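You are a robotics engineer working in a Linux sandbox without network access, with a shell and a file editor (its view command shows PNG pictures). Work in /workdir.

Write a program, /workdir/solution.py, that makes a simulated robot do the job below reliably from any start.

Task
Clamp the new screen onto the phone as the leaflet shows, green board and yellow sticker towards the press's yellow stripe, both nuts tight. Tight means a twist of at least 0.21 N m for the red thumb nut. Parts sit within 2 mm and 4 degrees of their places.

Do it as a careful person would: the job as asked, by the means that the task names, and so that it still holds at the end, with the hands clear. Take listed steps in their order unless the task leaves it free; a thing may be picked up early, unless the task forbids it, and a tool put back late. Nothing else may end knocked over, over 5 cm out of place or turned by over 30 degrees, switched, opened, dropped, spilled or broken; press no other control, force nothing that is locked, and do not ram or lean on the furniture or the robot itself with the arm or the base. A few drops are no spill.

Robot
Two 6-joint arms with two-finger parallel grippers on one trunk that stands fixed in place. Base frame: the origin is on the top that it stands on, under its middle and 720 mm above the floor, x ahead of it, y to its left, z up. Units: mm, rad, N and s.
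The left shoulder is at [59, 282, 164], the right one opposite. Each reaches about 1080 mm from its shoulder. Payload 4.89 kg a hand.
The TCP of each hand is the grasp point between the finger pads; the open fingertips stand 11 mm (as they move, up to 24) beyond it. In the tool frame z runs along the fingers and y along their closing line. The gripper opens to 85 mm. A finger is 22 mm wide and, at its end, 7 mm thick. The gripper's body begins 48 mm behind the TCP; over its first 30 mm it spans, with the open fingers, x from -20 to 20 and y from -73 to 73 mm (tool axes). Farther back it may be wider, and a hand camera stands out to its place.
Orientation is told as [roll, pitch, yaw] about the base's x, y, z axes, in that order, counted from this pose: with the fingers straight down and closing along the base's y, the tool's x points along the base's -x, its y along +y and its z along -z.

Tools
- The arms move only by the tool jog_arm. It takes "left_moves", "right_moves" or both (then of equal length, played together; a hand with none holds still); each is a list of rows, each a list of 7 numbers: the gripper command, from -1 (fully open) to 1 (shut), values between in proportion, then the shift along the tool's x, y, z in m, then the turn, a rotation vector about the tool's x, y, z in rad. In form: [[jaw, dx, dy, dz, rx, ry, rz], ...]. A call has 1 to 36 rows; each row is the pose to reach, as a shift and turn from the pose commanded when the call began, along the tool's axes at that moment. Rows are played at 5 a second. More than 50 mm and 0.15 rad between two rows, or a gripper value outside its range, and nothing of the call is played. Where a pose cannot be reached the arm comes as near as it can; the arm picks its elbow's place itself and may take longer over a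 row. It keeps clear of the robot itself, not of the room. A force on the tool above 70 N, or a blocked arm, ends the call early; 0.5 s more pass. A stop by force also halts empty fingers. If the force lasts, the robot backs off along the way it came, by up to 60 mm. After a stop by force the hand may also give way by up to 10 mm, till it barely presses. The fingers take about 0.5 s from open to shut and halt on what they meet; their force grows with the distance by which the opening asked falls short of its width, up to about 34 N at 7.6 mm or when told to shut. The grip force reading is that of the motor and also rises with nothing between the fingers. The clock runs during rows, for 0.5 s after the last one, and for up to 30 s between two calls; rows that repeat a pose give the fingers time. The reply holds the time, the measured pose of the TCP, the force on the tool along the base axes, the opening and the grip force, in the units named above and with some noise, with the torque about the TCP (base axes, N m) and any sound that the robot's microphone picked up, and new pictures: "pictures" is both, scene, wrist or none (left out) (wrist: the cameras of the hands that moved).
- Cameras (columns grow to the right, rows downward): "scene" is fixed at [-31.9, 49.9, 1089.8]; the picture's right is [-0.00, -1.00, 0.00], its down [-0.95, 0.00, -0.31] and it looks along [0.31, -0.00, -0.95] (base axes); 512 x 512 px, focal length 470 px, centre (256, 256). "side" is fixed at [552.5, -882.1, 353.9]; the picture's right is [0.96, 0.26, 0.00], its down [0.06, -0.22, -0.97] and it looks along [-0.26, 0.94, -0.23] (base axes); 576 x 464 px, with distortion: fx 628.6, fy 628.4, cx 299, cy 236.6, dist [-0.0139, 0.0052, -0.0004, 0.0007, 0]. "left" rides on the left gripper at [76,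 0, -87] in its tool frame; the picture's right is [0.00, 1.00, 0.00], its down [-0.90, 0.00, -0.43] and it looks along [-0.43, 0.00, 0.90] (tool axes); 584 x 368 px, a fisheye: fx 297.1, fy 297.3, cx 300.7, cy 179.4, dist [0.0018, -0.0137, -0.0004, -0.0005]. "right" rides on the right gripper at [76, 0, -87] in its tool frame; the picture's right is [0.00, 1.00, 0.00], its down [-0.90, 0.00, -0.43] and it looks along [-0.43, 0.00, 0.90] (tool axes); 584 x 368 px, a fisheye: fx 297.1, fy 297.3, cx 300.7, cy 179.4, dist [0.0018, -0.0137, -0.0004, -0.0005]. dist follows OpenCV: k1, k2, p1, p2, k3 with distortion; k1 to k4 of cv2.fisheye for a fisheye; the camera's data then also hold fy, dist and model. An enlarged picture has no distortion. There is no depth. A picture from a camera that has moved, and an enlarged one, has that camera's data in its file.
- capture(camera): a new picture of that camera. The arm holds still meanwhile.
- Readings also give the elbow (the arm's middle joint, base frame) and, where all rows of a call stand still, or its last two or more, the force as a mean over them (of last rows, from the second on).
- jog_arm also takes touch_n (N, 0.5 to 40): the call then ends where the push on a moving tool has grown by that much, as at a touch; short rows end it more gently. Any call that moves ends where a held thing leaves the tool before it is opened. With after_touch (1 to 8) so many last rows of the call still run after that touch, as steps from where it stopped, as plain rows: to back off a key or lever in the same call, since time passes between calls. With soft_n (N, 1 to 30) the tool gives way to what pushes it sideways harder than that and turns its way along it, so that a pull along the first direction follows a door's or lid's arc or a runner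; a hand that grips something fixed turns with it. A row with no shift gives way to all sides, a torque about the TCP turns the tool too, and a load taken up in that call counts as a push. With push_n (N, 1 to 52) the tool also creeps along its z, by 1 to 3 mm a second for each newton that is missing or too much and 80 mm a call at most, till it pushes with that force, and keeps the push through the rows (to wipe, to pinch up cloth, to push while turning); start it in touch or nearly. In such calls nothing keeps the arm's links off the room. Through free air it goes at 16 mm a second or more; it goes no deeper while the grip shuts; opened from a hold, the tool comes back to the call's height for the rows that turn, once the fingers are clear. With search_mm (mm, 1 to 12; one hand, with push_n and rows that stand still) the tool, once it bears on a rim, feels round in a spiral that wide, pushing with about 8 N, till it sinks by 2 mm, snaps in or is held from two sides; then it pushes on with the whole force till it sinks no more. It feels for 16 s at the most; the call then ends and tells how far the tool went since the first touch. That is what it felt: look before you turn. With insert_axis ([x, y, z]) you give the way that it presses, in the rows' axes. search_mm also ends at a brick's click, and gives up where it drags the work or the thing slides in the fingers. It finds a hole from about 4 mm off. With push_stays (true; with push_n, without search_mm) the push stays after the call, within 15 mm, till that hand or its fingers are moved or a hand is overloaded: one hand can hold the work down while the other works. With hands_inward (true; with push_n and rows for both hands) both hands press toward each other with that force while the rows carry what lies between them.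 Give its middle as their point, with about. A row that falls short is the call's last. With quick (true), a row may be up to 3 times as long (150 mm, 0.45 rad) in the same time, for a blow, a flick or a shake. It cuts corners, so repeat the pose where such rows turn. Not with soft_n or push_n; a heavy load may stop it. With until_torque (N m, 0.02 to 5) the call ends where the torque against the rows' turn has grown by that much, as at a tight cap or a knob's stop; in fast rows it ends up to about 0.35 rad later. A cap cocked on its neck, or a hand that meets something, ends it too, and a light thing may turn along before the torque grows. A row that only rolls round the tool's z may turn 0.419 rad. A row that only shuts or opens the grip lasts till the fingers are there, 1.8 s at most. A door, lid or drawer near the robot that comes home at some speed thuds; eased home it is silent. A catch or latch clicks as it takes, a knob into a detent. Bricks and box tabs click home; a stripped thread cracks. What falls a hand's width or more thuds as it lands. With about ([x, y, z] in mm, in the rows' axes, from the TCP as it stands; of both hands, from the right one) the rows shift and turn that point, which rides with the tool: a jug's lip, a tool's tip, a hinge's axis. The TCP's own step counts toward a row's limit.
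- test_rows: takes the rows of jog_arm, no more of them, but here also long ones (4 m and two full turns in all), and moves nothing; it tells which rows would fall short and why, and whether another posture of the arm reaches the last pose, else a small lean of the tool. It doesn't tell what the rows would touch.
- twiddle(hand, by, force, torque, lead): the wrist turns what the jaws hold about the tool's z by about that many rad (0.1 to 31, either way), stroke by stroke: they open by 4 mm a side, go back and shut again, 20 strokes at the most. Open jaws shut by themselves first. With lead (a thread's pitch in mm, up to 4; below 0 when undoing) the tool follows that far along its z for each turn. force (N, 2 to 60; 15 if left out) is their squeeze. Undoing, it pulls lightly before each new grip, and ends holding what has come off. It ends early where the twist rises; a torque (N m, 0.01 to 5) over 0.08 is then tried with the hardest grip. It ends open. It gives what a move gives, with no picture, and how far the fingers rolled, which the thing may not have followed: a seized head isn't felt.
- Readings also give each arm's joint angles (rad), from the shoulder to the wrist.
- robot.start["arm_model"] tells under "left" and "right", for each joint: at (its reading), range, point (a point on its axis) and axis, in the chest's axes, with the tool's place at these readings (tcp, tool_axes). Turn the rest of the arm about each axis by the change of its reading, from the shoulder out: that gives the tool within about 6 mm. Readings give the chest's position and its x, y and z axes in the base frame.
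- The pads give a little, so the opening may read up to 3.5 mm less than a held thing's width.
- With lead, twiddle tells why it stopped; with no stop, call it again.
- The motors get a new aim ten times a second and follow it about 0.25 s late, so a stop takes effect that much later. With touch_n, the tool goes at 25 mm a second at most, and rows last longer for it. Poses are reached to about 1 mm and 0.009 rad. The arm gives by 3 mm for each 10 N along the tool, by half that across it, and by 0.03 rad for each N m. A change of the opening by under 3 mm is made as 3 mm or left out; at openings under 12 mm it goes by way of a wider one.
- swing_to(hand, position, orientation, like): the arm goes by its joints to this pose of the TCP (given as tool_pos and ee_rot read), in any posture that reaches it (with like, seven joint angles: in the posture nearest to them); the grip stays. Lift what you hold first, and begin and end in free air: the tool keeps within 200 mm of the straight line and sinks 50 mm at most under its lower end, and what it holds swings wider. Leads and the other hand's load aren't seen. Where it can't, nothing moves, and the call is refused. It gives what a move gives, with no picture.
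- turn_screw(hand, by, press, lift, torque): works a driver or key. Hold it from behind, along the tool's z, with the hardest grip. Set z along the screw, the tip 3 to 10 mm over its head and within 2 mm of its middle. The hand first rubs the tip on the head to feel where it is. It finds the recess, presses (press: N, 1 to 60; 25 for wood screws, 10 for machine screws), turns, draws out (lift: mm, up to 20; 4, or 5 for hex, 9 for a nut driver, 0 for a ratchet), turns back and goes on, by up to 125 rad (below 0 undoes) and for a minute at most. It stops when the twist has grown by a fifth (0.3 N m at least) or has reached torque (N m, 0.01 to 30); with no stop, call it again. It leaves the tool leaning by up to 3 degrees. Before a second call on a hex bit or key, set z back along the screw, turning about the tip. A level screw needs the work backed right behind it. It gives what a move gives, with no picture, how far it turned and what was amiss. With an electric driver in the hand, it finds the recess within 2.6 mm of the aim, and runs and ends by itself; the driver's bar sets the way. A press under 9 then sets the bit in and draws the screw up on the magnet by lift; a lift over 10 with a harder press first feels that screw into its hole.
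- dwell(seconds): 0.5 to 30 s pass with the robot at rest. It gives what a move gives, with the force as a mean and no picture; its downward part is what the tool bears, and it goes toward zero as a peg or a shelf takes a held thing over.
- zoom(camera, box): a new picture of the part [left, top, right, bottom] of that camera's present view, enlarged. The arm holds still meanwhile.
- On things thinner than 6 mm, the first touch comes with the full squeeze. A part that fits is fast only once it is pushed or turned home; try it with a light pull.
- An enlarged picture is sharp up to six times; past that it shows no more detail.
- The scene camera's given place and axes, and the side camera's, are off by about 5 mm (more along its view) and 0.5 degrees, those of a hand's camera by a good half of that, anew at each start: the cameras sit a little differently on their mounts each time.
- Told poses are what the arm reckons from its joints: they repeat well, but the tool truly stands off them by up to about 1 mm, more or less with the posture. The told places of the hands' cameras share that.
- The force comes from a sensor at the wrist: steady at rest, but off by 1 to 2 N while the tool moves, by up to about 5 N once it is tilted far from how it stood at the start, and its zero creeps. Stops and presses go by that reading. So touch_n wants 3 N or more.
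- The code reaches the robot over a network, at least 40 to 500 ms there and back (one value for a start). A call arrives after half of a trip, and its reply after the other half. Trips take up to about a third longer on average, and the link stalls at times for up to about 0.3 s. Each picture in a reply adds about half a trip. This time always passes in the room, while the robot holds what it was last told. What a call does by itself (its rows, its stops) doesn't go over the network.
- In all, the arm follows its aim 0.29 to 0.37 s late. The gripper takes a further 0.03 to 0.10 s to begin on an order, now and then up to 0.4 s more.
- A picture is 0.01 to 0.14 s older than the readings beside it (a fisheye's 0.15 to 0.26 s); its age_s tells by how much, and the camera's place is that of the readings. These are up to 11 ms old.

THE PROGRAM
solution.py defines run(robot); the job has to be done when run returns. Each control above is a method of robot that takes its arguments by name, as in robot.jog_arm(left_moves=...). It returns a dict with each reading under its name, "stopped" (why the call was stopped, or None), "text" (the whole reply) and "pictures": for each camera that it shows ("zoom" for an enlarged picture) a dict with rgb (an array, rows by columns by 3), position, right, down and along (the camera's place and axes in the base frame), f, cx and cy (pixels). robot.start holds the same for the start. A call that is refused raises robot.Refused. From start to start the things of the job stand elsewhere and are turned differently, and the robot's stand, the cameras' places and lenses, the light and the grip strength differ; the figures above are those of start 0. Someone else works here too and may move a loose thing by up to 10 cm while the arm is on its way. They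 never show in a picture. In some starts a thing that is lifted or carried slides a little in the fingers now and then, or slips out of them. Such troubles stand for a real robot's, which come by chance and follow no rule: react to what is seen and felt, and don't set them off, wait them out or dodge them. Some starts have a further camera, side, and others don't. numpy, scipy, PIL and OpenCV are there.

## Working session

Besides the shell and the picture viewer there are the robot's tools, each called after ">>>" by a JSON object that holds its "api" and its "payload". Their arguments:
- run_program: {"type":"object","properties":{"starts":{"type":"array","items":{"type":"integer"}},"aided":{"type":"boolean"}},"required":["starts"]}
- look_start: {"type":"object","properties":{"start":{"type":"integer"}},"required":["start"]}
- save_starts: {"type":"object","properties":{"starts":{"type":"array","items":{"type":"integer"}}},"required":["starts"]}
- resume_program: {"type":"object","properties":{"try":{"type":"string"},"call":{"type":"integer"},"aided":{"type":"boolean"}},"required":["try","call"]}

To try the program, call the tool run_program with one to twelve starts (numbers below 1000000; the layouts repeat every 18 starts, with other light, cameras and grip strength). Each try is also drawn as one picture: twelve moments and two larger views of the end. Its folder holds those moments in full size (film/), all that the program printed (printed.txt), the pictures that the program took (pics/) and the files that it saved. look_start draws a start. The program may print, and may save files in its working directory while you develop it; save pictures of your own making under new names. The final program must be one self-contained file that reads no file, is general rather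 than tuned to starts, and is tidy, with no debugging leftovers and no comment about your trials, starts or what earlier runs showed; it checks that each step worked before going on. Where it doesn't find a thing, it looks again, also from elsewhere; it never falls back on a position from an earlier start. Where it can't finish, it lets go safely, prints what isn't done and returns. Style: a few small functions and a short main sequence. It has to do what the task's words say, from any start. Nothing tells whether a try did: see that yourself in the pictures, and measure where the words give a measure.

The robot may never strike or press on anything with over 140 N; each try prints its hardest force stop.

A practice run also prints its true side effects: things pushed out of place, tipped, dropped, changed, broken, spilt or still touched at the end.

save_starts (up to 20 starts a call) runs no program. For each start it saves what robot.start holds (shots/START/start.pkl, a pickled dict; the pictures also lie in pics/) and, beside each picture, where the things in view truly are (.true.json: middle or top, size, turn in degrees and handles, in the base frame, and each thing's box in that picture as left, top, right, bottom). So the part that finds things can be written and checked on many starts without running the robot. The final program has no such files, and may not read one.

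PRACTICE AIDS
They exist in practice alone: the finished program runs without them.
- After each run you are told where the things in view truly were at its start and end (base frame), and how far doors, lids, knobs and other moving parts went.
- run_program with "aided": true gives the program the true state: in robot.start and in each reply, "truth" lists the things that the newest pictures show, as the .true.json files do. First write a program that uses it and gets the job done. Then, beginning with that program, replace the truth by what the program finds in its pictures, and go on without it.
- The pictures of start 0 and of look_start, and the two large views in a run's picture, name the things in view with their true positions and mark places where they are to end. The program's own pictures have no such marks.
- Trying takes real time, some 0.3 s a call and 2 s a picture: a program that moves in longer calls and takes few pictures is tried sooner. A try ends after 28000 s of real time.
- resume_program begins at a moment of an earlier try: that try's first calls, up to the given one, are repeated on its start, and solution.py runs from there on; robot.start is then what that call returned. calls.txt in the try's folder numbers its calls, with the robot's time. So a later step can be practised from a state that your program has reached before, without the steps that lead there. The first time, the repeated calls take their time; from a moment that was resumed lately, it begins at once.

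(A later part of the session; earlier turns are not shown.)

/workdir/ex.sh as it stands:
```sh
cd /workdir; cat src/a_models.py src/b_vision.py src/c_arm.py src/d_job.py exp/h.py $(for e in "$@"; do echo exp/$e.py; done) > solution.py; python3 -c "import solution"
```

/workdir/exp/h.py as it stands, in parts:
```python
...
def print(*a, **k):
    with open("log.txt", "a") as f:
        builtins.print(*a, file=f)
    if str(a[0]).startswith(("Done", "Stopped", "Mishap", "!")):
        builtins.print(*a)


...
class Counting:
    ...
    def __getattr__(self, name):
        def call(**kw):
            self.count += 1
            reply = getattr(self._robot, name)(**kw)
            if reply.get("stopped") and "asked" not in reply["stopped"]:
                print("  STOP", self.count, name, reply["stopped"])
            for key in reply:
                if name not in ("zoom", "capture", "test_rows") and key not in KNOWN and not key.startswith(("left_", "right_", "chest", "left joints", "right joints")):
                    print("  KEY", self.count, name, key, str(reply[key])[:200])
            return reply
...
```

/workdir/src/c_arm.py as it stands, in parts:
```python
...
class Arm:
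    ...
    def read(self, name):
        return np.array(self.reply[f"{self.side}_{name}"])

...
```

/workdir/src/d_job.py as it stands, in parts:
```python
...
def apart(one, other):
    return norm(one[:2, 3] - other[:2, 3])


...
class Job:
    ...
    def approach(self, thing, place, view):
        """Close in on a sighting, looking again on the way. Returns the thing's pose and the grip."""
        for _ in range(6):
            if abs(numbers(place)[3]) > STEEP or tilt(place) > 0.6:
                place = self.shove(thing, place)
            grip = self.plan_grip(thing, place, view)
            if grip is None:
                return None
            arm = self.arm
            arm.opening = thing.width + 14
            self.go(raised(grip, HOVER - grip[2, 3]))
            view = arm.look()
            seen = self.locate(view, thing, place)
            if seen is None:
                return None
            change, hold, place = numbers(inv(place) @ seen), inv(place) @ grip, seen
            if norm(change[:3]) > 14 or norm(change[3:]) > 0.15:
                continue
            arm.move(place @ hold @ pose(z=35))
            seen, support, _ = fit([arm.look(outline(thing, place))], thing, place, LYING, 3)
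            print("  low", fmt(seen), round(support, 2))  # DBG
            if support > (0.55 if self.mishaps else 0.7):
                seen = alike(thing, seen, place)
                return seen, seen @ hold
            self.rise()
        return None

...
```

```bash
cd /workdir && python3 - <<'E'
import glob,re,numpy as np
D=[]
for f in sorted(glob.glob('runs/06[2-6]*/log.txt')):
    h=None
    for l in open(f):
        if l.startswith('====='): step=l[6:].strip()
        if l.startswith('  hover'):
            m=re.search(r"\('\[([-\d.]+) ([-\d.]+) ([-\d.]+)",l); h=np.array(m.groups(),float) if m else None
        if l.startswith('  low') and h is not None:
            m=re.search(r"\[([-\d.]+) ([-\d.]+) ([-\d.]+).*\] ([\d.]+)",l); v=np.array(m.groups(),float)
            D.append((np.linalg.norm(v[:2]-h[:2]).round(1),v[3],f[5:16],step))
D.sort(reverse=True); print(len(D)); [print(*d) for d in D[:14]]
print(sorted(d[1] for d in D)[:15])
E
grep -h "down" runs/066_start55/log.txt runs/066_start52/log.txt runs/066_start61/log.txt | cut -c1-130 | sed -n '1,40p' | awk '$5>5 || NR==0' | head -20
```

```text
259
4.9 1.0 066_start52 red pad 151.1
1.9 0.78 062_start39 screen 589.2
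1.4 0.98 066_start61 collar 431.4
1.1 0.97 066_start62 collar 444.9
1.1 0.96 066_start54 blue pad 388.7
1.0 1.0 066_start52 collar 822.7
1.0 0.96 066_start54 collar 891.8
1.0 0.95 066_start56 blue pad 629.2
0.9 1.0 066_start58 pressure bar 402.3
0.9 1.0 066_start54 blue pad 388.7
0.9 0.97 064_start45 thumb nut 593.0
0.9 0.95 064_start47 thumb nut 816.2
0.9 0.9 066_start60 collar 520.4
0.9 0.83 064_start44 screen 252.3
[np.float64(0.0), np.float64(0.0), np.float64(0.0), np.float64(0.0), np.float64(0.7), np.float64(0.75), np.float64(0.76), np.float64(0.78), np.float64(0.78), np.float64(0.8), np.float64(0.82), np.float64(0.82), np.float64(0.83), np.float64(0.83), np.float64(0.83)]
  down False [0.24 -0.41 10.22 | 0.06 -0.11 -0.12] [-0.1  0.3 -1.8] [-0.04 -0.02  0.01]
  down False [0.15 0.13 10.42 | 0.23 -0.14 0.26] [ 0.   0.4 -2.2] [-0.06  0.    0.02]
  down False [0.56 0.46 35.75 | 0.31 -0.11 -0.21] [ 0.2  0.2 -2.2] [-0.04  0.04  0.01]
  down False [-0.27 -0.07 8.05 | -0.06 -1.89 -0.18] [ 0.6  0.  -2.3] [-0.01  0.1   0.01]
  down False [0.82 0.40 7.09 | -0.25 -0.90 -0.07] [-2.   2.7  0.3] [-0.02 -0.05  0.01]
  down False [0.52 -0.29 6.64 | 0.04 -1.09 0.23] [ 0.1 -0.3 -2.3] [-0.1   0.06 -0.01]
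  down False [-0.55 0.28 16.95 | -0.17 -0.55 0.05] [0.  1.  0.3] [ 0.01 -0.01 -0.01]
  down False [-0.33 0.06 10.24 | 0.26 -0.14 0.01] [ 0.3 -0.3 -2.4] [-0.07  0.01  0.02]
  down False [-0.40 -0.28 10.13 | -0.06 -0.13 0.01] [ 0.   0.  -2.2] [-0.06 -0.01  0.02]
  down False [0.70 0.61 36.10 | -0.06 -0.03 0.01] [ 0.1 -0.4 -2.4] [-0.06  0.    0.01]
  down False [0.21 0.27 25.47 | -0.20 0.32 0.02] [ 0.1 -0.7  0.1] [ 0.09  0.03 -0.01]
  down False [-0.22 -0.00 24.86 | 0.20 -1.31 -0.06] [ 0.1 -0.7 -0.2] [-0.02 -0.01 -0.02]
  down False [0.02 0.27 17.53 | -0.02 0.04 -0.01] [ 0.1 -1.  -0.2] [0.11 0.02 0.  ]
  down False [-0.21 -0.09 7.89 | -0.11 -0.03 -0.01] [ 0.3 -0.4  0.4] [ 0.   -0.01  0.  ]
  down False [0.42 -0.24 7.52 | -0.46 -0.70 -0.07] [-0.2 -0.4  0.4] [ 0.01  0.03 -0.01]
  down False [-0.27 -0.28 35.07 | 0.12 0.13 0.10] [ 0.   0.6 -2.5] [-0.16 -0.01  0.  ]
  down False [-0.33 0.03 35.07 | 0.29 -0.05 -0.40] [ 0.8 -0.4 -1.9] [-0.1   0.01  0.02]
  down False [1.84 -0.34 35.90 | -0.29 -0.08 0.11] [ 0.2  0.6 -1.5] [-0.1   0.    0.01]
  down False [0.56 0.10 6.77 | -0.03 -1.45 0.35] [-0.6  0.   1.1] [ 0.   -0.05  0.  ]
```

```bash
cd /workdir && python3 - <<'E'
p='src/d_job.py'; s=open(p).read()
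a='''            if support > (0.55 if self.mishaps else 0.7):
'''
assert s.count(a)==1
s=s.replace(a,'''            if support > (0.55 if self.mishaps else 0.7) and apart(seen, place) < 3:  # else it may be on the move
''')
open(p,'w').write(s)
p='exp/h.py'; s=open(p).read()
s=s.replace('''            for key in reply:
''','''            hp = str(reply.get("hardest press of base, trunk or arm so far"))
            if hp != "None" and hp != self.__dict__.get("hp"):
                self.hp = hp
                print("-> arm press", self.count, hp[:150])
            for key in reply:
''')
open(p,'w').write(s)
E
bash ex.sh
```

```text
(no output)
```

>>> {"api": "run_program", "payload": {"starts": [63,64,65,66,67,68,70,71,72,73,74,75]}}

```text
start 63: the program ran to its end; ended at 1790 s after 736 calls; force stops 1, the hardest at 70 N; side effects: none; picture: runs/067_start63/film.png
truly, at the start (base frame, mm): red press pad middle [101.0, 209.0, 3.0], turned 23.0 degrees; white phone body middle [350.0, 340.0, 4.0], turned 97.0 degrees; new phone screen middle [472.0, 125.0, 10.0], turned -92.0 degrees; blue press pad middle [136.0, -42.0, 3.0], turned -78.0 degrees; gold pressure bar middle [363.0, 105.0, 5.0], turned -89.0 degrees; white collar middle [240.0, -175.0, 5.0], turned 140.0 degrees; white collar middle [439.0, -176.0, 5.0], turned -164.0 degrees; red thumb nut middle [291.0, -186.0, 8.0], turned 85.0 degrees; red thumb nut middle [442.0, -112.0, 8.0], turned -128.0 degrees; screen press leaflet middle [628.0, 92.0, 133.0], turned -90.0 degrees; black thumb nut middle [423.0, -280.0, 8.0], turned -90.0 degrees; small white monitor middle [505.0, -385.0, 43.0], turned -90.0 degrees; screen rest middle [472.0, 125.0, 4.0], turned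 -92.0 degrees; black thumb nut middle [365.0, -280.0, 8.0], turned -90.0 degrees; short orange spacer middle [430.0, -357.0, 10.0], turned -90.0 degrees; monitor rest middle [505.0, -385.0, 9.0], turned -90.0 degrees
truly, at the end (base frame, mm): red press pad middle [238.0, 68.0, 19.0], turned -96.0 degrees; white phone body middle [238.0, 68.0, 26.0], turned -96.0 degrees; new phone screen middle [238.0, 68.0, 30.0], turned -95.0 degrees; blue press pad middle [238.0, 68.0, 35.0], turned -95.0 degrees; gold pressure bar middle [238.0, 69.0, 43.0], turned -97.0 degrees; white collar middle [248.0, 154.0, 52.0], turned -164.0 degrees; white collar middle [229.0, -17.0, 52.0], turned 68.0 degrees; red thumb nut middle [247.0, 154.0, 64.0], turned -153.0 degrees; red thumb nut middle [229.0, -17.0, 64.0], turned -50.0 degrees
Mishap: the right arm stopped in row 24 (right hand): the held thing left the tool; the commanded pose is now the measured one.
Mishap: the fingers missed the red pad.
Mishap: the fingers missed the red pad.
Mishap: the fingers missed the red pad.
Mishap: the fingers missed the red pad.
Mishap: the fingers met something beside the red pad.
Mishap: the blue pad is not in the fingers.
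Done: the screen is clamped and both nuts are tight.

start 64: the program ran to its end; ended at 1030 s after 521 calls; force stops 0; side effects: none; picture: runs/067_start64/film.png
truly, at the start (base frame, mm): red press pad middle [215.0, 226.0, 3.0], turned 103.0 degrees; white phone body middle [387.0, 266.0, 4.0], turned 115.0 degrees; new phone screen middle [402.0, 114.0, 10.0], turned -86.0 degrees; blue press pad middle [277.0, -215.0, 3.0], turned 171.0 degrees; gold pressure bar middle [325.0, 10.0, 5.0], turned -90.0 degrees; white collar middle [417.0, -5.0, 5.0], turned -89.0 degrees; white collar middle [381.0, -117.0, 5.0], turned -101.0 degrees; red thumb nut middle [120.0, -197.0, 8.0], turned -167.0 degrees; red thumb nut middle [407.0, -276.0, 8.0], turned 80.0 degrees; screen press leaflet middle [565.0, 92.0, 133.0], turned -91.0 degrees; small white monitor middle [455.0, -435.0, 43.0], turned -90.0 degrees; black thumb nut middle [373.0, -330.0, 8.0], turned -90.0 degrees; monitor rest middle [455.0, -435.0, 9.0], turned -90.0 degrees; short orange spacer middle [380.0, -407.0, 10.0], turned -90.0 degrees; black thumb nut middle [315.0, -330.0, 8.0], turned -90.0 degrees; long black spacer middle [380.0, -475.0, 28.0], turned -90.0 degrees
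truly, at the end (base frame, mm): red press pad middle [221.0, 10.0, 19.0], turned 90.0 degrees; white phone body middle [221.0, 10.0, 26.0], turned -90.0 degrees; new phone screen middle [221.0, 10.0, 30.0], turned -90.0 degrees; blue press pad middle [221.0, 10.0, 35.0], turned -90.0 degrees; gold pressure bar middle [221.0, 10.0, 43.0], turned -90.0 degrees; white collar middle [220.0, -76.0, 52.0], turned 151.0 degrees; white collar middle [221.0, 95.0, 52.0], turned -52.0 degrees; red thumb nut middle [221.0, 96.0, 64.0], turned -50.0 degrees; red thumb nut middle [221.0, -76.0, 64.0], turned -76.0 degrees
Done: the screen is clamped and both nuts are tight.

start 65: the program ran to its end; ended at 1192 s after 526 calls; force stops 0; side effects: none; picture: runs/067_start65/film.png
truly, at the start (base frame, mm): red press pad middle [58.0, 215.0, 3.0], turned -20.0 degrees; white phone body middle [449.0, 332.0, 4.0], turned 0.0 degrees; new phone screen middle [468.0, 101.0, 10.0], turned -85.0 degrees; blue press pad middle [329.0, -191.0, 3.0], turned -7.0 degrees; gold pressure bar middle [381.0, 44.0, 5.0], turned -94.0 degrees; white collar middle [165.0, -52.0, 5.0], turned 156.0 degrees; white collar middle [197.0, -178.0, 5.0], turned -31.0 degrees; red thumb nut middle [169.0, 116.0, 8.0], turned -83.0 degrees; red thumb nut middle [361.0, -106.0, 8.0], turned -4.0 degrees; small white monitor middle [505.0, -385.0, 43.0], turned -90.0 degrees; screen press leaflet middle [628.0, 73.0, 133.0], turned -88.0 degrees; black thumb nut middle [423.0, -280.0, 8.0], turned -90.0 degrees; black thumb nut middle [365.0, -280.0, 8.0], turned -90.0 degrees; short orange spacer middle [430.0, -357.0, 10.0], turned -90.0 degrees; monitor rest middle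 [505.0, -385.0, 9.0], turned -90.0 degrees; long black spacer middle [430.0, -425.0, 28.0], turned -90.0 degrees
truly, at the end (base frame, mm): red press pad middle [271.0, 59.0, 19.0], turned -90.0 degrees; white phone body middle [271.0, 59.0, 26.0], turned -90.0 degrees; new phone screen middle [271.0, 59.0, 30.0], turned -90.0 degrees; blue press pad middle [271.0, 59.0, 35.0], turned 90.0 degrees; gold pressure bar middle [271.0, 59.0, 43.0], turned -90.0 degrees; white collar middle [271.0, -27.0, 52.0], turned 6.0 degrees; white collar middle [271.0, 145.0, 52.0], turned 114.0 degrees; red thumb nut middle [270.0, -27.0, 64.0], turned 169.0 degrees; red thumb nut middle [271.0, 145.0, 64.0], turned 9.0 degrees
Done: the screen is clamped and both nuts are tight.

start 66: the program ran to its end; ended at 1289 s after 597 calls; force stops 0; side effects: none; picture: runs/067_start66/film.png
truly, at the start (base frame, mm): red press pad middle [393.0, 332.0, 3.0], turned -90.0 degrees; white phone body middle [220.0, 395.0, 4.0], turned 129.0 degrees; new phone screen middle [468.0, 70.0, 10.0], turned -89.0 degrees; blue press pad middle [127.0, -105.0, 3.0], turned 164.0 degrees; gold pressure bar middle [378.0, 21.0, 5.0], turned -84.0 degrees; white collar middle [365.0, 195.0, 5.0], turned 29.0 degrees; white collar middle [337.0, -150.0, 5.0], turned 18.0 degrees; red thumb nut middle [175.0, 116.0, 8.0], turned -1.0 degrees; red thumb nut middle [466.0, -171.0, 8.0], turned 89.0 degrees; screen press leaflet middle [623.0, -21.0, 133.0], turned -92.0 degrees; black thumb nut middle [423.0, -280.0, 8.0], turned -90.0 degrees; small white monitor middle [505.0, -385.0, 43.0], turned -90.0 degrees; black thumb nut middle [365.0, -280.0, 8.0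], turned -90.0 degrees; short orange spacer middle [430.0, -357.0, 10.0], turned -90.0 degrees; monitor rest middle [505.0, -385.0, 9.0], turned -90.0 degrees; gold board clamp middle [305.0, -279.0, 4.0], turned -90.0 degrees
truly, at the end (base frame, mm): red press pad middle [271.0, 60.0, 19.0], turned -91.0 degrees; white phone body middle [271.0, 60.0, 26.0], turned -91.0 degrees; new phone screen middle [271.0, 60.0, 30.0], turned -91.0 degrees; blue press pad middle [271.0, 60.0, 35.0], turned 89.0 degrees; gold pressure bar middle [270.0, 60.0, 43.0], turned -91.0 degrees; white collar middle [269.0, -26.0, 52.0], turned -174.0 degrees; white collar middle [272.0, 146.0, 52.0], turned -108.0 degrees; red thumb nut middle [269.0, -26.0, 64.0], turned -89.0 degrees; red thumb nut middle [271.0, 146.0, 64.0], turned 157.0 degrees
Mishap: the left arm stopped in row 5 (left hand): the held thing left the tool; the commanded pose is now the measured one.
Mishap: the left arm stopped in row 11 (left hand): the held thing left the tool; the commanded pose is now the measured one.
Mishap: the left arm stopped in row 11 (left hand): the held thing left the tool; the commanded pose is now the measured one.
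Done: the screen is clamped and both nuts are tight.

start 67: the program ran to its end; ended at 1392 s after 706 calls; force stops 0; side effects: none; picture: runs/067_start67/film.png
truly, at the start (base frame, mm): red press pad middle [153.0, 288.0, 3.0], turned 43.0 degrees; white phone body middle [331.0, 277.0, 4.0], turned 158.0 degrees; new phone screen middle [462.0, 60.0, 10.0], turned -90.0 degrees; blue press pad middle [148.0, -138.0, 3.0], turned 149.0 degrees; gold pressure bar middle [373.0, 10.0, 5.0], turned -97.0 degrees; white collar middle [544.0, -181.0, 5.0], turned -20.0 degrees; white collar middle [121.0, 66.0, 5.0], turned -35.0 degrees; red thumb nut middle [301.0, -142.0, 8.0], turned 93.0 degrees; red thumb nut middle [342.0, -210.0, 8.0], turned -129.0 degrees; screen press leaflet middle [617.0, 68.0, 133.0], turned -94.0 degrees; screen rest middle [462.0, 60.0, 4.0], turned -90.0 degrees; black thumb nut middle [423.0, -280.0, 8.0], turned -90.0 degrees; small white monitor middle [505.0, -385.0, 43.0], turned -90.0 degrees; black thumb nut middle [365.0, -280.0, 8.0], turned -90.0 degrees; short orange spacer middle [430.0, -357.0, 10.0], turned -90.0 degrees; monitor rest middle [505.0, -385.0, 9.0], turned -90.0 degrees
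truly, at the end (base frame, mm): red press pad middle [271.0, 59.0, 19.0], turned -90.0 degrees; white phone body middle [271.0, 59.0, 26.0], turned -90.0 degrees; new phone screen middle [271.0, 60.0, 30.0], turned -90.0 degrees; blue press pad middle [271.0, 59.0, 35.0], turned 90.0 degrees; gold pressure bar middle [271.0, 60.0, 43.0], turned -90.0 degrees; white collar middle [271.0, -26.0, 52.0], turned 165.0 degrees; white collar middle [271.0, 145.0, 52.0], turned 130.0 degrees; red thumb nut middle [271.0, 145.0, 64.0], turned -107.0 degrees; red thumb nut middle [271.0, -27.0, 64.0], turned -40.0 degrees
Mishap: the red pad needs a better grip.
Mishap: the screen did not go into its place.
Mishap: the fingers met something beside the collar.
Done: the screen is clamped and both nuts are tight.

start 68: the program ran to its end; ended at 1445 s after 585 calls; force stops 0; side effects: none; picture: runs/067_start68/film.png
truly, at the start (base frame, mm): red press pad middle [204.0, 342.0, 3.0], turned -60.0 degrees; white phone body middle [372.0, 296.0, 4.0], turned 175.0 degrees; new phone screen middle [357.0, 64.0, 10.0], turned -80.0 degrees; blue press pad middle [13.0, -134.0, 3.0], turned 148.0 degrees; gold pressure bar middle [291.0, 185.0, 5.0], turned -6.0 degrees; white collar middle [331.0, -278.0, 5.0], turned -76.0 degrees; white collar middle [336.0, -64.0, 5.0], turned 85.0 degrees; red thumb nut middle [244.0, -174.0, 8.0], turned 142.0 degrees; red thumb nut middle [339.0, -201.0, 8.0], turned 172.0 degrees; screen press leaflet middle [579.0, -66.0, 133.0], turned -91.0 degrees; black thumb nut middle [373.0, -330.0, 8.0], turned -90.0 degrees; small white monitor middle [455.0, -435.0, 43.0], turned -90.0 degrees; black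 thumb nut middle [315.0, -330.0, 8.0], turned -90.0 degrees; orange ringer middle [250.0, 545.0, 3.0], turned -90.0 degrees; monitor rest middle [455.0, -435.0, 9.0], turned -90.0 degrees; short orange spacer middle [380.0, -407.0, 10.0], turned -90.0 degrees
truly, at the end (base frame, mm): red press pad middle [221.0, 10.0, 19.0], turned -90.0 degrees; white phone body middle [221.0, 9.0, 26.0], turned -90.0 degrees; new phone screen middle [221.0, 10.0, 30.0], turned -90.0 degrees; blue press pad middle [221.0, 10.0, 35.0], turned 89.0 degrees; gold pressure bar middle [221.0, 10.0, 43.0], turned -90.0 degrees; white collar middle [222.0, 95.0, 52.0], turned 24.0 degrees; white collar middle [221.0, -76.0, 52.0], turned -68.0 degrees; red thumb nut middle [221.0, 95.0, 64.0], turned -79.0 degrees; red thumb nut middle [221.0, -77.0, 64.0], turned -179.0 degrees
Mishap: the right arm stopped in row 14 (right hand): the held thing left the tool; the commanded pose is now the measured one.
Mishap: the right arm stopped in row 11 (right hand): the held thing left the tool; the commanded pose is now the measured one.
Done: the screen is clamped and both nuts are tight.

start 70: the program ran to its end; ended at 1277 s after 619 calls; force stops 0; side effects: none; picture: runs/067_start70/film.png
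truly, at the start (base frame, mm): red press pad middle [195.0, 366.0, 3.0], turned -21.0 degrees; white phone body middle [476.0, 389.0, 4.0], turned 89.0 degrees; new phone screen middle [477.0, 107.0, 10.0], turned -91.0 degrees; blue press pad middle [148.0, -52.0, 3.0], turned -103.0 degrees; gold pressure bar middle [384.0, 70.0, 5.0], turned 89.0 degrees; white collar middle [390.0, -70.0, 5.0], turned -86.0 degrees; white collar middle [347.0, -98.0, 5.0], turned 61.0 degrees; red thumb nut middle [119.0, 148.0, 8.0], turned -147.0 degrees; red thumb nut middle [281.0, -141.0, 8.0], turned 108.0 degrees; screen press leaflet middle [620.0, 142.0, 133.0], turned -90.0 degrees; black thumb nut middle [423.0, -230.0, 8.0], turned -90.0 degrees; small white monitor middle [505.0, -335.0, 43.0], turned -90.0 degrees; black thumb nut middle [365.0, -230.0, 8.0], turned -90.0 degrees; short orange spacer middle [430.0, -307.0, 10.0], turned -90.0 degrees; monitor rest middle [505.0, -335.0, 9.0], turned -90.0 degrees; gold board clamp middle [305.0, -230.0, 4.0], turned -90.0 degrees
truly, at the end (base frame, mm): red press pad middle [265.0, 109.0, 19.0], turned -92.0 degrees; white phone body middle [265.0, 109.0, 26.0], turned -92.0 degrees; new phone screen middle [264.0, 109.0, 30.0], turned -92.0 degrees; blue press pad middle [265.0, 109.0, 35.0], turned -92.0 degrees; gold pressure bar middle [264.0, 109.0, 43.0], turned 88.0 degrees; white collar middle [261.0, 23.0, 52.0], turned 121.0 degrees; white collar middle [267.0, 195.0, 52.0], turned 112.0 degrees; red thumb nut middle [261.0, 23.0, 64.0], turned 159.0 degrees; red thumb nut middle [267.0, 195.0, 64.0], turned -177.0 degrees
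Mishap: the red pad is not in the fingers.
Mishap: the red pad needs a better grip.
Mishap: the phone body is not in the fingers.
Done: the screen is clamped and both nuts are tight.

start 71: the program ran to its end; ended at 1262 s after 607 calls; force stops 0; side effects: none; picture: runs/067_start71/film.png
truly, at the start (base frame, mm): red press pad middle [81.0, 165.0, 3.0], turned 88.0 degrees; white phone body middle [320.0, 259.0, 4.0], turned -171.0 degrees; new phone screen middle [454.0, 82.0, 10.0], turned -88.0 degrees; blue press pad middle [218.0, -153.0, 3.0], turned 0.0 degrees; gold pressure bar middle [373.0, -37.0, 5.0], turned -95.0 degrees; white collar middle [176.0, -234.0, 5.0], turned 42.0 degrees; white collar middle [124.0, 43.0, 5.0], turned -21.0 degrees; red thumb nut middle [467.0, -206.0, 8.0], turned -51.0 degrees; red thumb nut middle [369.0, -200.0, 8.0], turned 36.0 degrees; screen press leaflet middle [623.0, -11.0, 133.0], turned -91.0 degrees; black thumb nut middle [423.0, -280.0, 8.0], turned -90.0 degrees; small white monitor middle [505.0, -385.0, 43.0], turned -90.0 degrees; black thumb nut middle [365.0, -280.0, 8.0], turned -90.0 degrees; short orange spacer middle [430.0, -357.0, 10.0], turned -90.0 degrees; monitor rest middle [505.0, -385.0, 9.0], turned -90.0 degrees; gold board clamp middle [305.0, -280.0, 4.0], turned -90.0 degrees
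truly, at the end (base frame, mm): red press pad middle [271.0, 60.0, 19.0], turned 90.0 degrees; white phone body middle [271.0, 60.0, 26.0], turned -90.0 degrees; new phone screen middle [270.0, 60.0, 30.0], turned -90.0 degrees; blue press pad middle [271.0, 60.0, 35.0], turned 90.0 degrees; gold pressure bar middle [270.0, 61.0, 43.0], turned -90.0 degrees; white collar middle [270.0, 146.0, 52.0], turned 71.0 degrees; white collar middle [270.0, -25.0, 52.0], turned -171.0 degrees; red thumb nut middle [270.0, -26.0, 64.0], turned -154.0 degrees; red thumb nut middle [270.0, 146.0, 64.0], turned 123.0 degrees
Mishap: the screen did not go into its place.
Done: the screen is clamped and both nuts are tight.

start 72: the program ran to its end; ended at 1013 s after 491 calls; force stops 0; side effects: none; picture: runs/067_start72/film.png
truly, at the start (base frame, mm): red press pad middle [136.0, 119.0, 3.0], turned 15.0 degrees; white phone body middle [415.0, 293.0, 4.0], turned -160.0 degrees; new phone screen middle [474.0, 66.0, 10.0], turned -89.0 degrees; blue press pad middle [303.0, -157.0, 3.0], turned -74.0 degrees; gold pressure bar middle [382.0, 63.0, 5.0], turned -84.0 degrees; white collar middle [388.0, -180.0, 5.0], turned 31.0 degrees; white collar middle [173.0, -42.0, 5.0], turned 117.0 degrees; red thumb nut middle [521.0, -155.0, 8.0], turned 83.0 degrees; red thumb nut middle [386.0, -127.0, 8.0], turned -69.0 degrees; screen press leaflet middle [627.0, 135.0, 133.0], turned -91.0 degrees; black thumb nut middle [423.0, -280.0, 8.0], turned -90.0 degrees; small white monitor middle [505.0, -385.0, 43.0], turned -90.0 degrees; black thumb nut middle [365.0, -280.0, 8.0], turned -90.0 degrees; short orange spacer middle [430.0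, -357.0, 10.0], turned -90.0 degrees; monitor rest middle [505.0, -385.0, 9.0], turned -90.0 degrees; long black spacer middle [430.0, -425.0, 28.0], turned -90.0 degrees
truly, at the end (base frame, mm): red press pad middle [271.0, 59.0, 19.0], turned 90.0 degrees; white phone body middle [271.0, 59.0, 26.0], turned -90.0 degrees; new phone screen middle [271.0, 59.0, 30.0], turned -90.0 degrees; blue press pad middle [271.0, 59.0, 35.0], turned -90.0 degrees; gold pressure bar middle [270.0, 60.0, 43.0], turned -90.0 degrees; white collar middle [270.0, -26.0, 52.0], turned -83.0 degrees; white collar middle [272.0, 145.0, 52.0], turned 114.0 degrees; red thumb nut middle [271.0, 145.0, 64.0], turned -73.0 degrees; red thumb nut middle [270.0, -27.0, 64.0], turned -5.0 degrees
Done: the screen is clamped and both nuts are tight.

start 73: the program ran to its end; ended at 1059 s after 511 calls; force stops 0; side effects: none; picture: runs/067_start73/film.png
truly, at the start (base frame, mm): red press pad middle [92.0, 172.0, 3.0], turned 124.0 degrees; white phone body middle [307.0, 189.0, 4.0], turned -171.0 degrees; new phone screen middle [418.0, 16.0, 10.0], turned -93.0 degrees; blue press pad middle [98.0, -126.0, 3.0], turned -66.0 degrees; gold pressure bar middle [327.0, 9.0, 5.0], turned -93.0 degrees; white collar middle [340.0, -131.0, 5.0], turned 58.0 degrees; white collar middle [403.0, -218.0, 5.0], turned -81.0 degrees; red thumb nut middle [185.0, -174.0, 8.0], turned -113.0 degrees; red thumb nut middle [285.0, -177.0, 8.0], turned -58.0 degrees; small white monitor middle [455.0, -435.0, 43.0], turned -90.0 degrees; screen press leaflet middle [574.0, 10.0, 133.0], turned -90.0 degrees; monitor rest middle [455.0, -435.0, 9.0], turned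 -90.0 degrees; black thumb nut middle [373.0, -330.0, 8.0], turned -90.0 degrees; short orange spacer middle [380.0, -407.0, 10.0], turned -90.0 degrees; long black spacer middle [380.0, -475.0, 28.0], turned -90.0 degrees; black thumb nut middle [315.0, -330.0, 8.0], turned -90.0 degrees
truly, at the end (base frame, mm): red press pad middle [221.0, 10.0, 19.0], turned 90.0 degrees; white phone body middle [221.0, 9.0, 26.0], turned -90.0 degrees; new phone screen middle [221.0, 10.0, 30.0], turned -90.0 degrees; blue press pad middle [221.0, 10.0, 35.0], turned -90.0 degrees; gold pressure bar middle [220.0, 11.0, 43.0], turned -90.0 degrees; white collar middle [220.0, -76.0, 52.0], turned -93.0 degrees; white collar middle [221.0, 95.0, 52.0], turned -36.0 degrees; red thumb nut middle [221.0, 96.0, 64.0], turned -30.0 degrees; red thumb nut middle [221.0, -76.0, 64.0], turned 84.0 degrees
Done: the screen is clamped and both nuts are tight.

start 74: the program ran to its end; ended at 1103 s after 481 calls; force stops 0; side effects: none; picture: runs/067_start74/film.png
truly, at the start (base frame, mm): red press pad middle [42.0, 244.0, 3.0], turned 162.0 degrees; white phone body middle [326.0, 254.0, 4.0], turned -165.0 degrees; new phone screen middle [420.0, -31.0, 10.0], turned -99.0 degrees; blue press pad middle [97.0, -158.0, 3.0], turned 73.0 degrees; gold pressure bar middle [323.0, 35.0, 5.0], turned -95.0 degrees; white collar middle [354.0, -225.0, 5.0], turned 172.0 degrees; white collar middle [109.0, 74.0, 5.0], turned 108.0 degrees; red thumb nut middle [321.0, -159.0, 8.0], turned -93.0 degrees; red thumb nut middle [417.0, -247.0, 8.0], turned -122.0 degrees; screen press leaflet middle [582.0, -81.0, 133.0], turned -89.0 degrees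; small white monitor middle [455.0, -435.0, 43.0], turned -90.0 degrees; black thumb nut middle [373.0, -330.0, 8.0], turned -90.0 degrees; monitor rest middle [455.0, -435.0, 9.0], turned -90.0 degrees; short orange spacer middle [380.0, -407.0, 10.0], turned -90.0 degrees; black thumb nut middle [315.0, -330.0, 8.0], turned -90.0 degrees; long black spacer middle [380.0, -475.0, 28.0], turned -90.0 degrees
truly, at the end (base frame, mm): red press pad middle [221.0, 10.0, 19.0], turned 90.0 degrees; white phone body middle [221.0, 9.0, 26.0], turned -90.0 degrees; new phone screen middle [221.0, 9.0, 30.0], turned -90.0 degrees; blue press pad middle [221.0, 9.0, 35.0], turned 89.0 degrees; gold pressure bar middle [221.0, 10.0, 43.0], turned -91.0 degrees; white collar middle [222.0, 96.0, 52.0], turned -114.0 degrees; white collar middle [220.0, -76.0, 52.0], turned -61.0 degrees; red thumb nut middle [221.0, 95.0, 64.0], turned 70.0 degrees; red thumb nut middle [220.0, -77.0, 64.0], turned 89.0 degrees
Done: the screen is clamped and both nuts are tight.

start 75: the program ran to its end; ended at 1364 s after 618 calls; force stops 0; side effects: none; picture: runs/067_start75/film.png
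truly, at the start (base frame, mm): red press pad middle [274.0, 212.0, 3.0], turned 95.0 degrees; white phone body middle [435.0, 291.0, 4.0], turned 143.0 degrees; new phone screen middle [466.0, -11.0, 10.0], turned -93.0 degrees; blue press pad middle [283.0, -194.0, 3.0], turned -83.0 degrees; gold pressure bar middle [368.0, -21.0, 5.0], turned -93.0 degrees; white collar middle [492.0, -148.0, 5.0], turned -131.0 degrees; white collar middle [410.0, -265.0, 5.0], turned 163.0 degrees; red thumb nut middle [412.0, -193.0, 8.0], turned -14.0 degrees; red thumb nut middle [35.0, -89.0, 8.0], turned 58.0 degrees; screen press leaflet middle [623.0, 48.0, 133.0], turned -89.0 degrees; small white monitor middle [505.0, -435.0, 43.0], turned -90.0 degrees; black thumb nut middle [423.0, -330.0, 8.0], turned -90.0 degrees; monitor rest middle [505.0, -435.0, 9.0], turned -90.0 degrees; short orange spacer middle [430.0, -407.0, 10.0], turned -90.0 degrees; long black spacer middle [430.0, -475.0, 28.0], turned -90.0 degrees; screen rest middle [466.0, -11.0, 4.0], turned -93.0 degrees
truly, at the end (base frame, mm): red press pad middle [269.0, 9.0, 19.0], turned 89.0 degrees; white phone body middle [269.0, 9.0, 26.0], turned -91.0 degrees; new phone screen middle [270.0, 9.0, 30.0], turned -91.0 degrees; blue press pad middle [269.0, 10.0, 35.0], turned -90.0 degrees; gold pressure bar middle [269.0, 10.0, 43.0], turned -91.0 degrees; white collar middle [269.0, -76.0, 52.0], turned 111.0 degrees; white collar middle [270.0, 96.0, 52.0], turned -153.0 degrees; red thumb nut middle [270.0, 96.0, 64.0], turned 136.0 degrees; red thumb nut middle [268.0, -76.0, 64.0], turned 80.0 degrees
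Mishap: the left arm stopped in row 6 (left hand): the held thing left the tool; the commanded pose is now the measured one.
Mishap: the phone body is not in the fingers.
Mishap: the right arm stopped in row 5 (right hand): the held thing left the tool; the commanded pose is now the measured one.
Mishap: the pressure bar is not in the fingers.
Done: the screen is clamped and both nuts are tight.
```

```bash
cd /workdir; grep -h "arm press" runs/067_*/log.txt | sort | uniq -c | head; sed -n '/===== red pad/,/===== phone/p' runs/067_start63/log.txt | grep -v "KEY\|^Mishap\|  press \|seated" | cut -c1-150 | head -64
```

```text
===== red pad 189.1
saved 0 at call 49
  sighting [102.00 208.00 0.00 | 0.00 0.00 25.00] 0.85
  plan right 2 0
  hover right [('[100.56 208.84 0.21 | -0.09 -0.26 23.24]', 1.0), ('[100.56 208.84 0.21 | -0.09 -0.26 23.24]', 1.0), ('[100.56 208.84 0.21 | -0.09 -0.
  low [99.83 208.65 0.23 | -0.02 -0.38 23.24] 0.99
  grip [0.52 -0.24 -22.06 | 0.10 0.13 -179.94] 55.6 31.2 [ 0.  -0.1  4.2]
  in hand [0.66 -0.11 -22.33 | 0.12 0.39 -179.94] 0.84 55.6 
  STOP 61 jog_arm stopped in row 24 (right hand): the held thing left the tool; the commanded pose is now the measured one
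  TROUBLE the right arm stopped in row 24 (right hand): the held thing left the tool; the commanded pose is now the measured one stopped in row 24 (ri
  sighting [354.00 52.00 0.00 | 0.00 0.00 85.00] 0.65
  plan right 74 15
  hover right [('[352.20 50.77 10.71 | -0.21 0.44 86.49]', 0.93), ('[352.18 50.77 10.64 | 0.51 0.32 86.49]', 0.93), ('[352.19 50.77 10.84 | 0.16 0.51 
  low [351.97 50.77 10.39 | -0.01 0.18 86.52] 1.0
  grip [-14.74 0.82 -29.14 | 0.16 0.06 0.00] 0.0 22.4 [-3.4 -3.5 21.7]
  TROUBLE the fingers missed the red pad None
  sighting [344.00 52.00 0.00 | 0.00 0.00 90.00] 0.56
  plan right 101 15
  hover right [('[342.83 50.29 9.98 | 0.45 -0.25 89.74]', 0.96), ('[342.83 50.29 9.99 | 0.45 -0.24 89.75]', 0.96), ('[342.83 50.30 10.22 | 0.36 0.14 8
  low [342.60 50.48 10.35 | 0.25 0.08 89.78] 1.0
  STOP 102 jog_arm stopped in row 1 (right hand): the held thing left the tool; the commanded pose is now the measured one
  grip [-15.01 -0.56 -29.44 | -0.15 0.08 -0.01] 0.0 23.1 [-1.2 -0.1  1.7]
  TROUBLE the fingers missed the red pad None
  sighting [340.00 52.00 0.00 | 0.00 0.00 85.00] 0.57
  plan right 100 15
  hover right [('[339.45 50.50 10.23 | 0.02 -0.06 87.27]', 0.96), ('[339.45 50.50 10.24 | 0.02 -0.05 87.26]', 0.96), ('[339.44 50.50 10.25 | 0.41 -0.0
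  low [339.31 50.63 10.21 | 0.09 0.08 87.26] 1.0
  STOP 121 jog_arm stopped in row 1 (right hand): the force on the tool passed its limit at 70 N (the readings are from after the stop); the commanded
  grip [-15.79 1.19 -29.46 | 0.09 0.20 -0.18] 0.0 22.0 [-2.9  0.9  3.3]
  TROUBLE the fingers missed the red pad None
  sighting [338.00 52.00 0.00 | 0.00 0.00 90.00] 0.58
  plan right 101 15
  hover right [('[338.49 49.65 10.20 | 0.32 -0.04 89.88]', 0.96), ('[338.49 49.65 10.20 | 0.33 -0.04 89.88]', 0.96), ('[338.49 49.66 10.31 | 0.31 0.11
  low [338.60 50.15 10.56 | 0.18 0.02 89.92] 1.0
  grip [-15.96 7.39 -29.46 | 0.81 0.02 0.02] 13.2 27.5 [17.6 -1.8 18.2]
  TROUBLE the fingers missed the red pad None
  sighting [328.00 52.00 0.00 | 0.00 0.00 90.00] 0.57
  plan right 102 -15
  hover right [('[325.44 49.27 12.05 | -14.88 3.05 89.57]', 0.7), ('[325.49 49.56 11.07 | -14.38 2.53 89.59]', 0.68), ('[327.18 50.56 7.27 | -24.24 -0
  plan right 93 -15
  hover right [('[326.53 50.63 7.45 | -15.92 -0.48 90.10]', 0.7), ('[326.56 50.71 7.12 | -15.08 -0.78 90.17]', 0.7), ('[326.60 50.71 7.13 | -15.02 -0.
  low [326.61 50.64 7.84 | -15.73 -0.50 90.04] 1.0
  hook [0.08 0.51 5.06 | 0.11 -0.29 -0.16] [ 0.1 -1.3  0.4]
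  pulled [-0.42 -129.09 5.56 | 0.11 -0.29 -0.16] [-0.2 -0.3  0.5]
  TROUBLE the fingers met something beside the red pad None
  sighting [328.00 -62.00 0.00 | 0.00 0.00 90.00] 0.8
  plan right 16 -15
  hover right [('[326.37 -59.62 -0.23 | 0.05 0.51 89.54]', 0.87), ('[326.38 -59.62 -0.25 | -0.26 0.50 89.55]', 0.86), ('[326.34 -59.62 0.08 | 0.05 0.1
  low [326.56 -59.89 0.14 | -0.01 0.10 89.68] 0.88
  grip [-15.18 0.31 -21.12 | 0.10 -0.07 -179.91] 55.6 32.0 [ 0.  -1.3  3.8]
  in hand [-15.07 0.14 -22.05 | 0.16 0.84 179.66] 0.87 55.6 
  spot press [('[250.05 59.75 0.60 | -0.04 -0.12 89.98]', 0.83), ('[694.10 271.62 4.86 | -3.58 2.10 11.30]', 0.06), ('[477.79 172.64 -14.69 | -0.03 -0
  in hand [-14.72 -0.08 -24.45 | 0.08 5.18 179.95] 0.94 55.6 
  in hand [-14.76 -0.11 -24.66 | 0.06 5.38 179.94] 0.94 55.6 
  in hand [-14.66 -0.09 -24.77 | 0.09 5.46 179.92] 0.84 55.6 
  down True [-0.01 -0.45 0.66 | 0.10 0.02 -0.18] [-0.5 -1.   3.5] [0.08 0.05 0.14]
===== phone body 741.1
```

```bash
cd /workdir && for s in 67 71; do echo "## $s"; sed -n '/===== screen/,/===== blue/p' runs/067_start$s/log.txt | grep "down\|TROUBLE\|seated\|grip\|laid" | cut -c1-130 | head -24; done; grep both runs/067_start63/log.txt | cut -c1-300
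```

```text
## 67
  grip [-0.29 0.72 -19.81 | 0.09 -0.08 0.08] 58.0 35.5 [-0.3 -0.2  3.4]
  down False [-2.33 -0.48 4.19 | -0.34 -0.58 -0.13] [-0.6 -0.4  0.9] [ 0.1  -0.06 -0.01]
  down False [-0.30 0.13 4.38 | -0.02 -0.05 -0.07] [-1.4 -0.1  3.3] [ 0.04 -0.13  0.02]
  down False [0.24 -0.42 3.51 | -0.40 0.08 -0.08] [-0.8 -0.2  2.2] [ 0.05 -0.08 -0.02]
  down False [-2.62 -0.40 4.75 | -0.03 -0.48 -0.26] [-0.7 -0.6  1.2] [ 0.14 -0.09  0.  ]
  down False [-0.43 0.06 4.03 | 0.02 -0.28 -0.08] [-0.7  0.   2.6] [ 0.09 -0.1   0.  ]
  down False [0.58 -0.62 3.98 | -0.01 0.00 -0.05] [-0.7 -0.1  1.7] [ 0.03 -0.07  0.  ]
  down False [0.42 0.32 4.73 | -0.12 0.06 -0.06] [-0.4 -0.6  1.8] [ 0.06 -0.1  -0.02]
  down False [2.12 -1.09 6.39 | 0.10 0.10 0.35] [ 0.  -0.2  0.9] [ 0.13 -0.05 -0.01]
  down False [-2.43 0.63 5.35 | 0.18 -0.14 -0.27] [-0.3 -0.2  1.1] [ 0.08 -0.05 -0.02]
  down False [-2.83 -0.29 4.98 | 0.09 -1.00 -0.14] [-0.9  0.3  0. ] [ 0.12 -0.06  0.01]
  TROUBLE the screen did not go into its place None
  laid [170.30 157.50 20.50 | 0.11 -0.40 -89.90] [-0.4 -0.5  0.1]
  grip [-0.31 -0.14 -19.71 | -0.07 -0.14 179.84] 58.0 35.5 [-0.8 -0.1  3.8]
  down False [0.47 -0.13 1.73 | 0.13 -0.33 0.06] [ 0.1 -0.3  0.8] [ 0.01 -0.01  0.02]
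  seated [0.45 0.03 1.12 | 0.15 -0.68 0.04] 1.0
## 71
  grip [-0.34 0.39 -19.05 | -0.00 0.01 -0.11] 58.0 37.0 [0.5 0.3 3.7]
  down False [-1.95 -0.35 2.90 | -0.41 -0.99 0.19] [-1.   0.   2.3] [ 0.03 -0.1   0.02]
  down False [1.47 -0.11 6.44 | -0.08 -2.73 -0.32] [ 0.1 -0.7  0.3] [ 0.02  0.01 -0.01]
  down False [0.56 -0.22 3.39 | -0.51 0.01 0.05] [-1.  -0.4  1.4] [-0.01 -0.14  0.  ]
  down False [-0.49 -0.42 4.19 | 0.00 -0.01 -0.08] [ 0.1  0.  -0.4] [-0.02  0.05  0.04]
  down False [-0.26 0.81 3.76 | -0.38 -0.05 -0.10] [-0.1  0.2  2.4] [-0.05 -0.06  0.02]
  down False [-0.37 -0.44 4.44 | 0.23 0.06 -0.05] [-1.6 -0.3  0.2] [0.02 0.03 0.  ]
  down False [0.36 0.35 3.62 | -0.51 -0.02 -0.01] [-0.4 -0.3  1.9] [-0.02 -0.07  0.02]
  down False [0.52 -0.88 4.74 | -0.12 0.04 -0.04] [-1.3 -1.3  0.7] [ 0.09 -0.07 -0.02]
  down False [-0.56 0.31 4.11 | -0.10 0.12 -0.05] [-0.7 -0.1  1.5] [-0.01 -0.12  0.02]
  down False [-1.90 -0.52 4.53 | 0.02 -0.33 -0.11] [-0.1  0.8  0.6] [-0.07  0.07  0.03]
  TROUBLE the screen did not go into its place None
  laid [170.50 139.00 20.60 | 0.23 0.29 -90.01] [0.7 0.6 3.7]
  grip [0.32 -0.63 -19.77 | -0.09 0.14 -0.15] 58.0 36.6 [0.5 1.3 4.6]
  down True [-0.25 -0.16 0.66 | -0.43 -0.05 0.27] [-0.2  2.   5.1] [-0.13 -0.01 -0.02]
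  seated [-0.50 0.25 -0.15 | 0.09 -0.30 0.25] 0.99
  both + True 2.52 -1/30.0 1/30.0 2/30.0 2/30.0 2/30.0 2/30.0 2/30.0 3/30.0 2/30.0 2/30.0 3/30.0 -1/30.0 6/30.0 3~/30.0 4/30.0 7~/30.0 13/30.0 0/30.0 -2/30.0 -10~/29.6 -10~/29.2 -6 9 14~ 28 16 15~ 36 19~ 8~ [] []
  both - False 2.76 0 1 1 3 1 1 2 2 1 2 1 2 2 -1 5 5 -4 6 2 1 12 2 4~ 7 15 8 22 17~ 19 9 [] []
  both + True 1.18 20~/28.8 16~/28.4 18 16 21~ 31~ 26~ 27 24 13~ 26/28.4 16~ 12~ 31~/28.4 32/28.4 34~ 20 29 18 33 33 15 26~ 20 10~ 44~/28.4 25 37 13 17 8 31~ [] []
  both - True 1.84 -7 7~ 4 18~ 16~ 16~ 16~ 13~ 18 10 24 27~ 22~ 30~ 13~ 30~ 17 23~ 11~ 30/28.4 19/28.4 13~/28.4 27~/28.4 13 35~/28.4 28 21/28.4 29~/28.4 30~/28.4 21 12/28.4 39~/28.8 [] []
  both + True 0.38 3~ 26 25~ 27~ 26~/28.4 29/28.4 28/28.4 31/28.8 27~/29.2 [] []
  both - True 0.14 -1 30~ 37~ 25~ 22~ 13~ 7~ 23 24~ [] []
  both + True 0.26 6 27~ 27 35/28.4 31~/28.4 51/28.4 [] []
  both - True 0.18 -1~ 30 34~ 38/28.4 30 31 [] []
Done: the screen is clamped and both nuts are tight.
```

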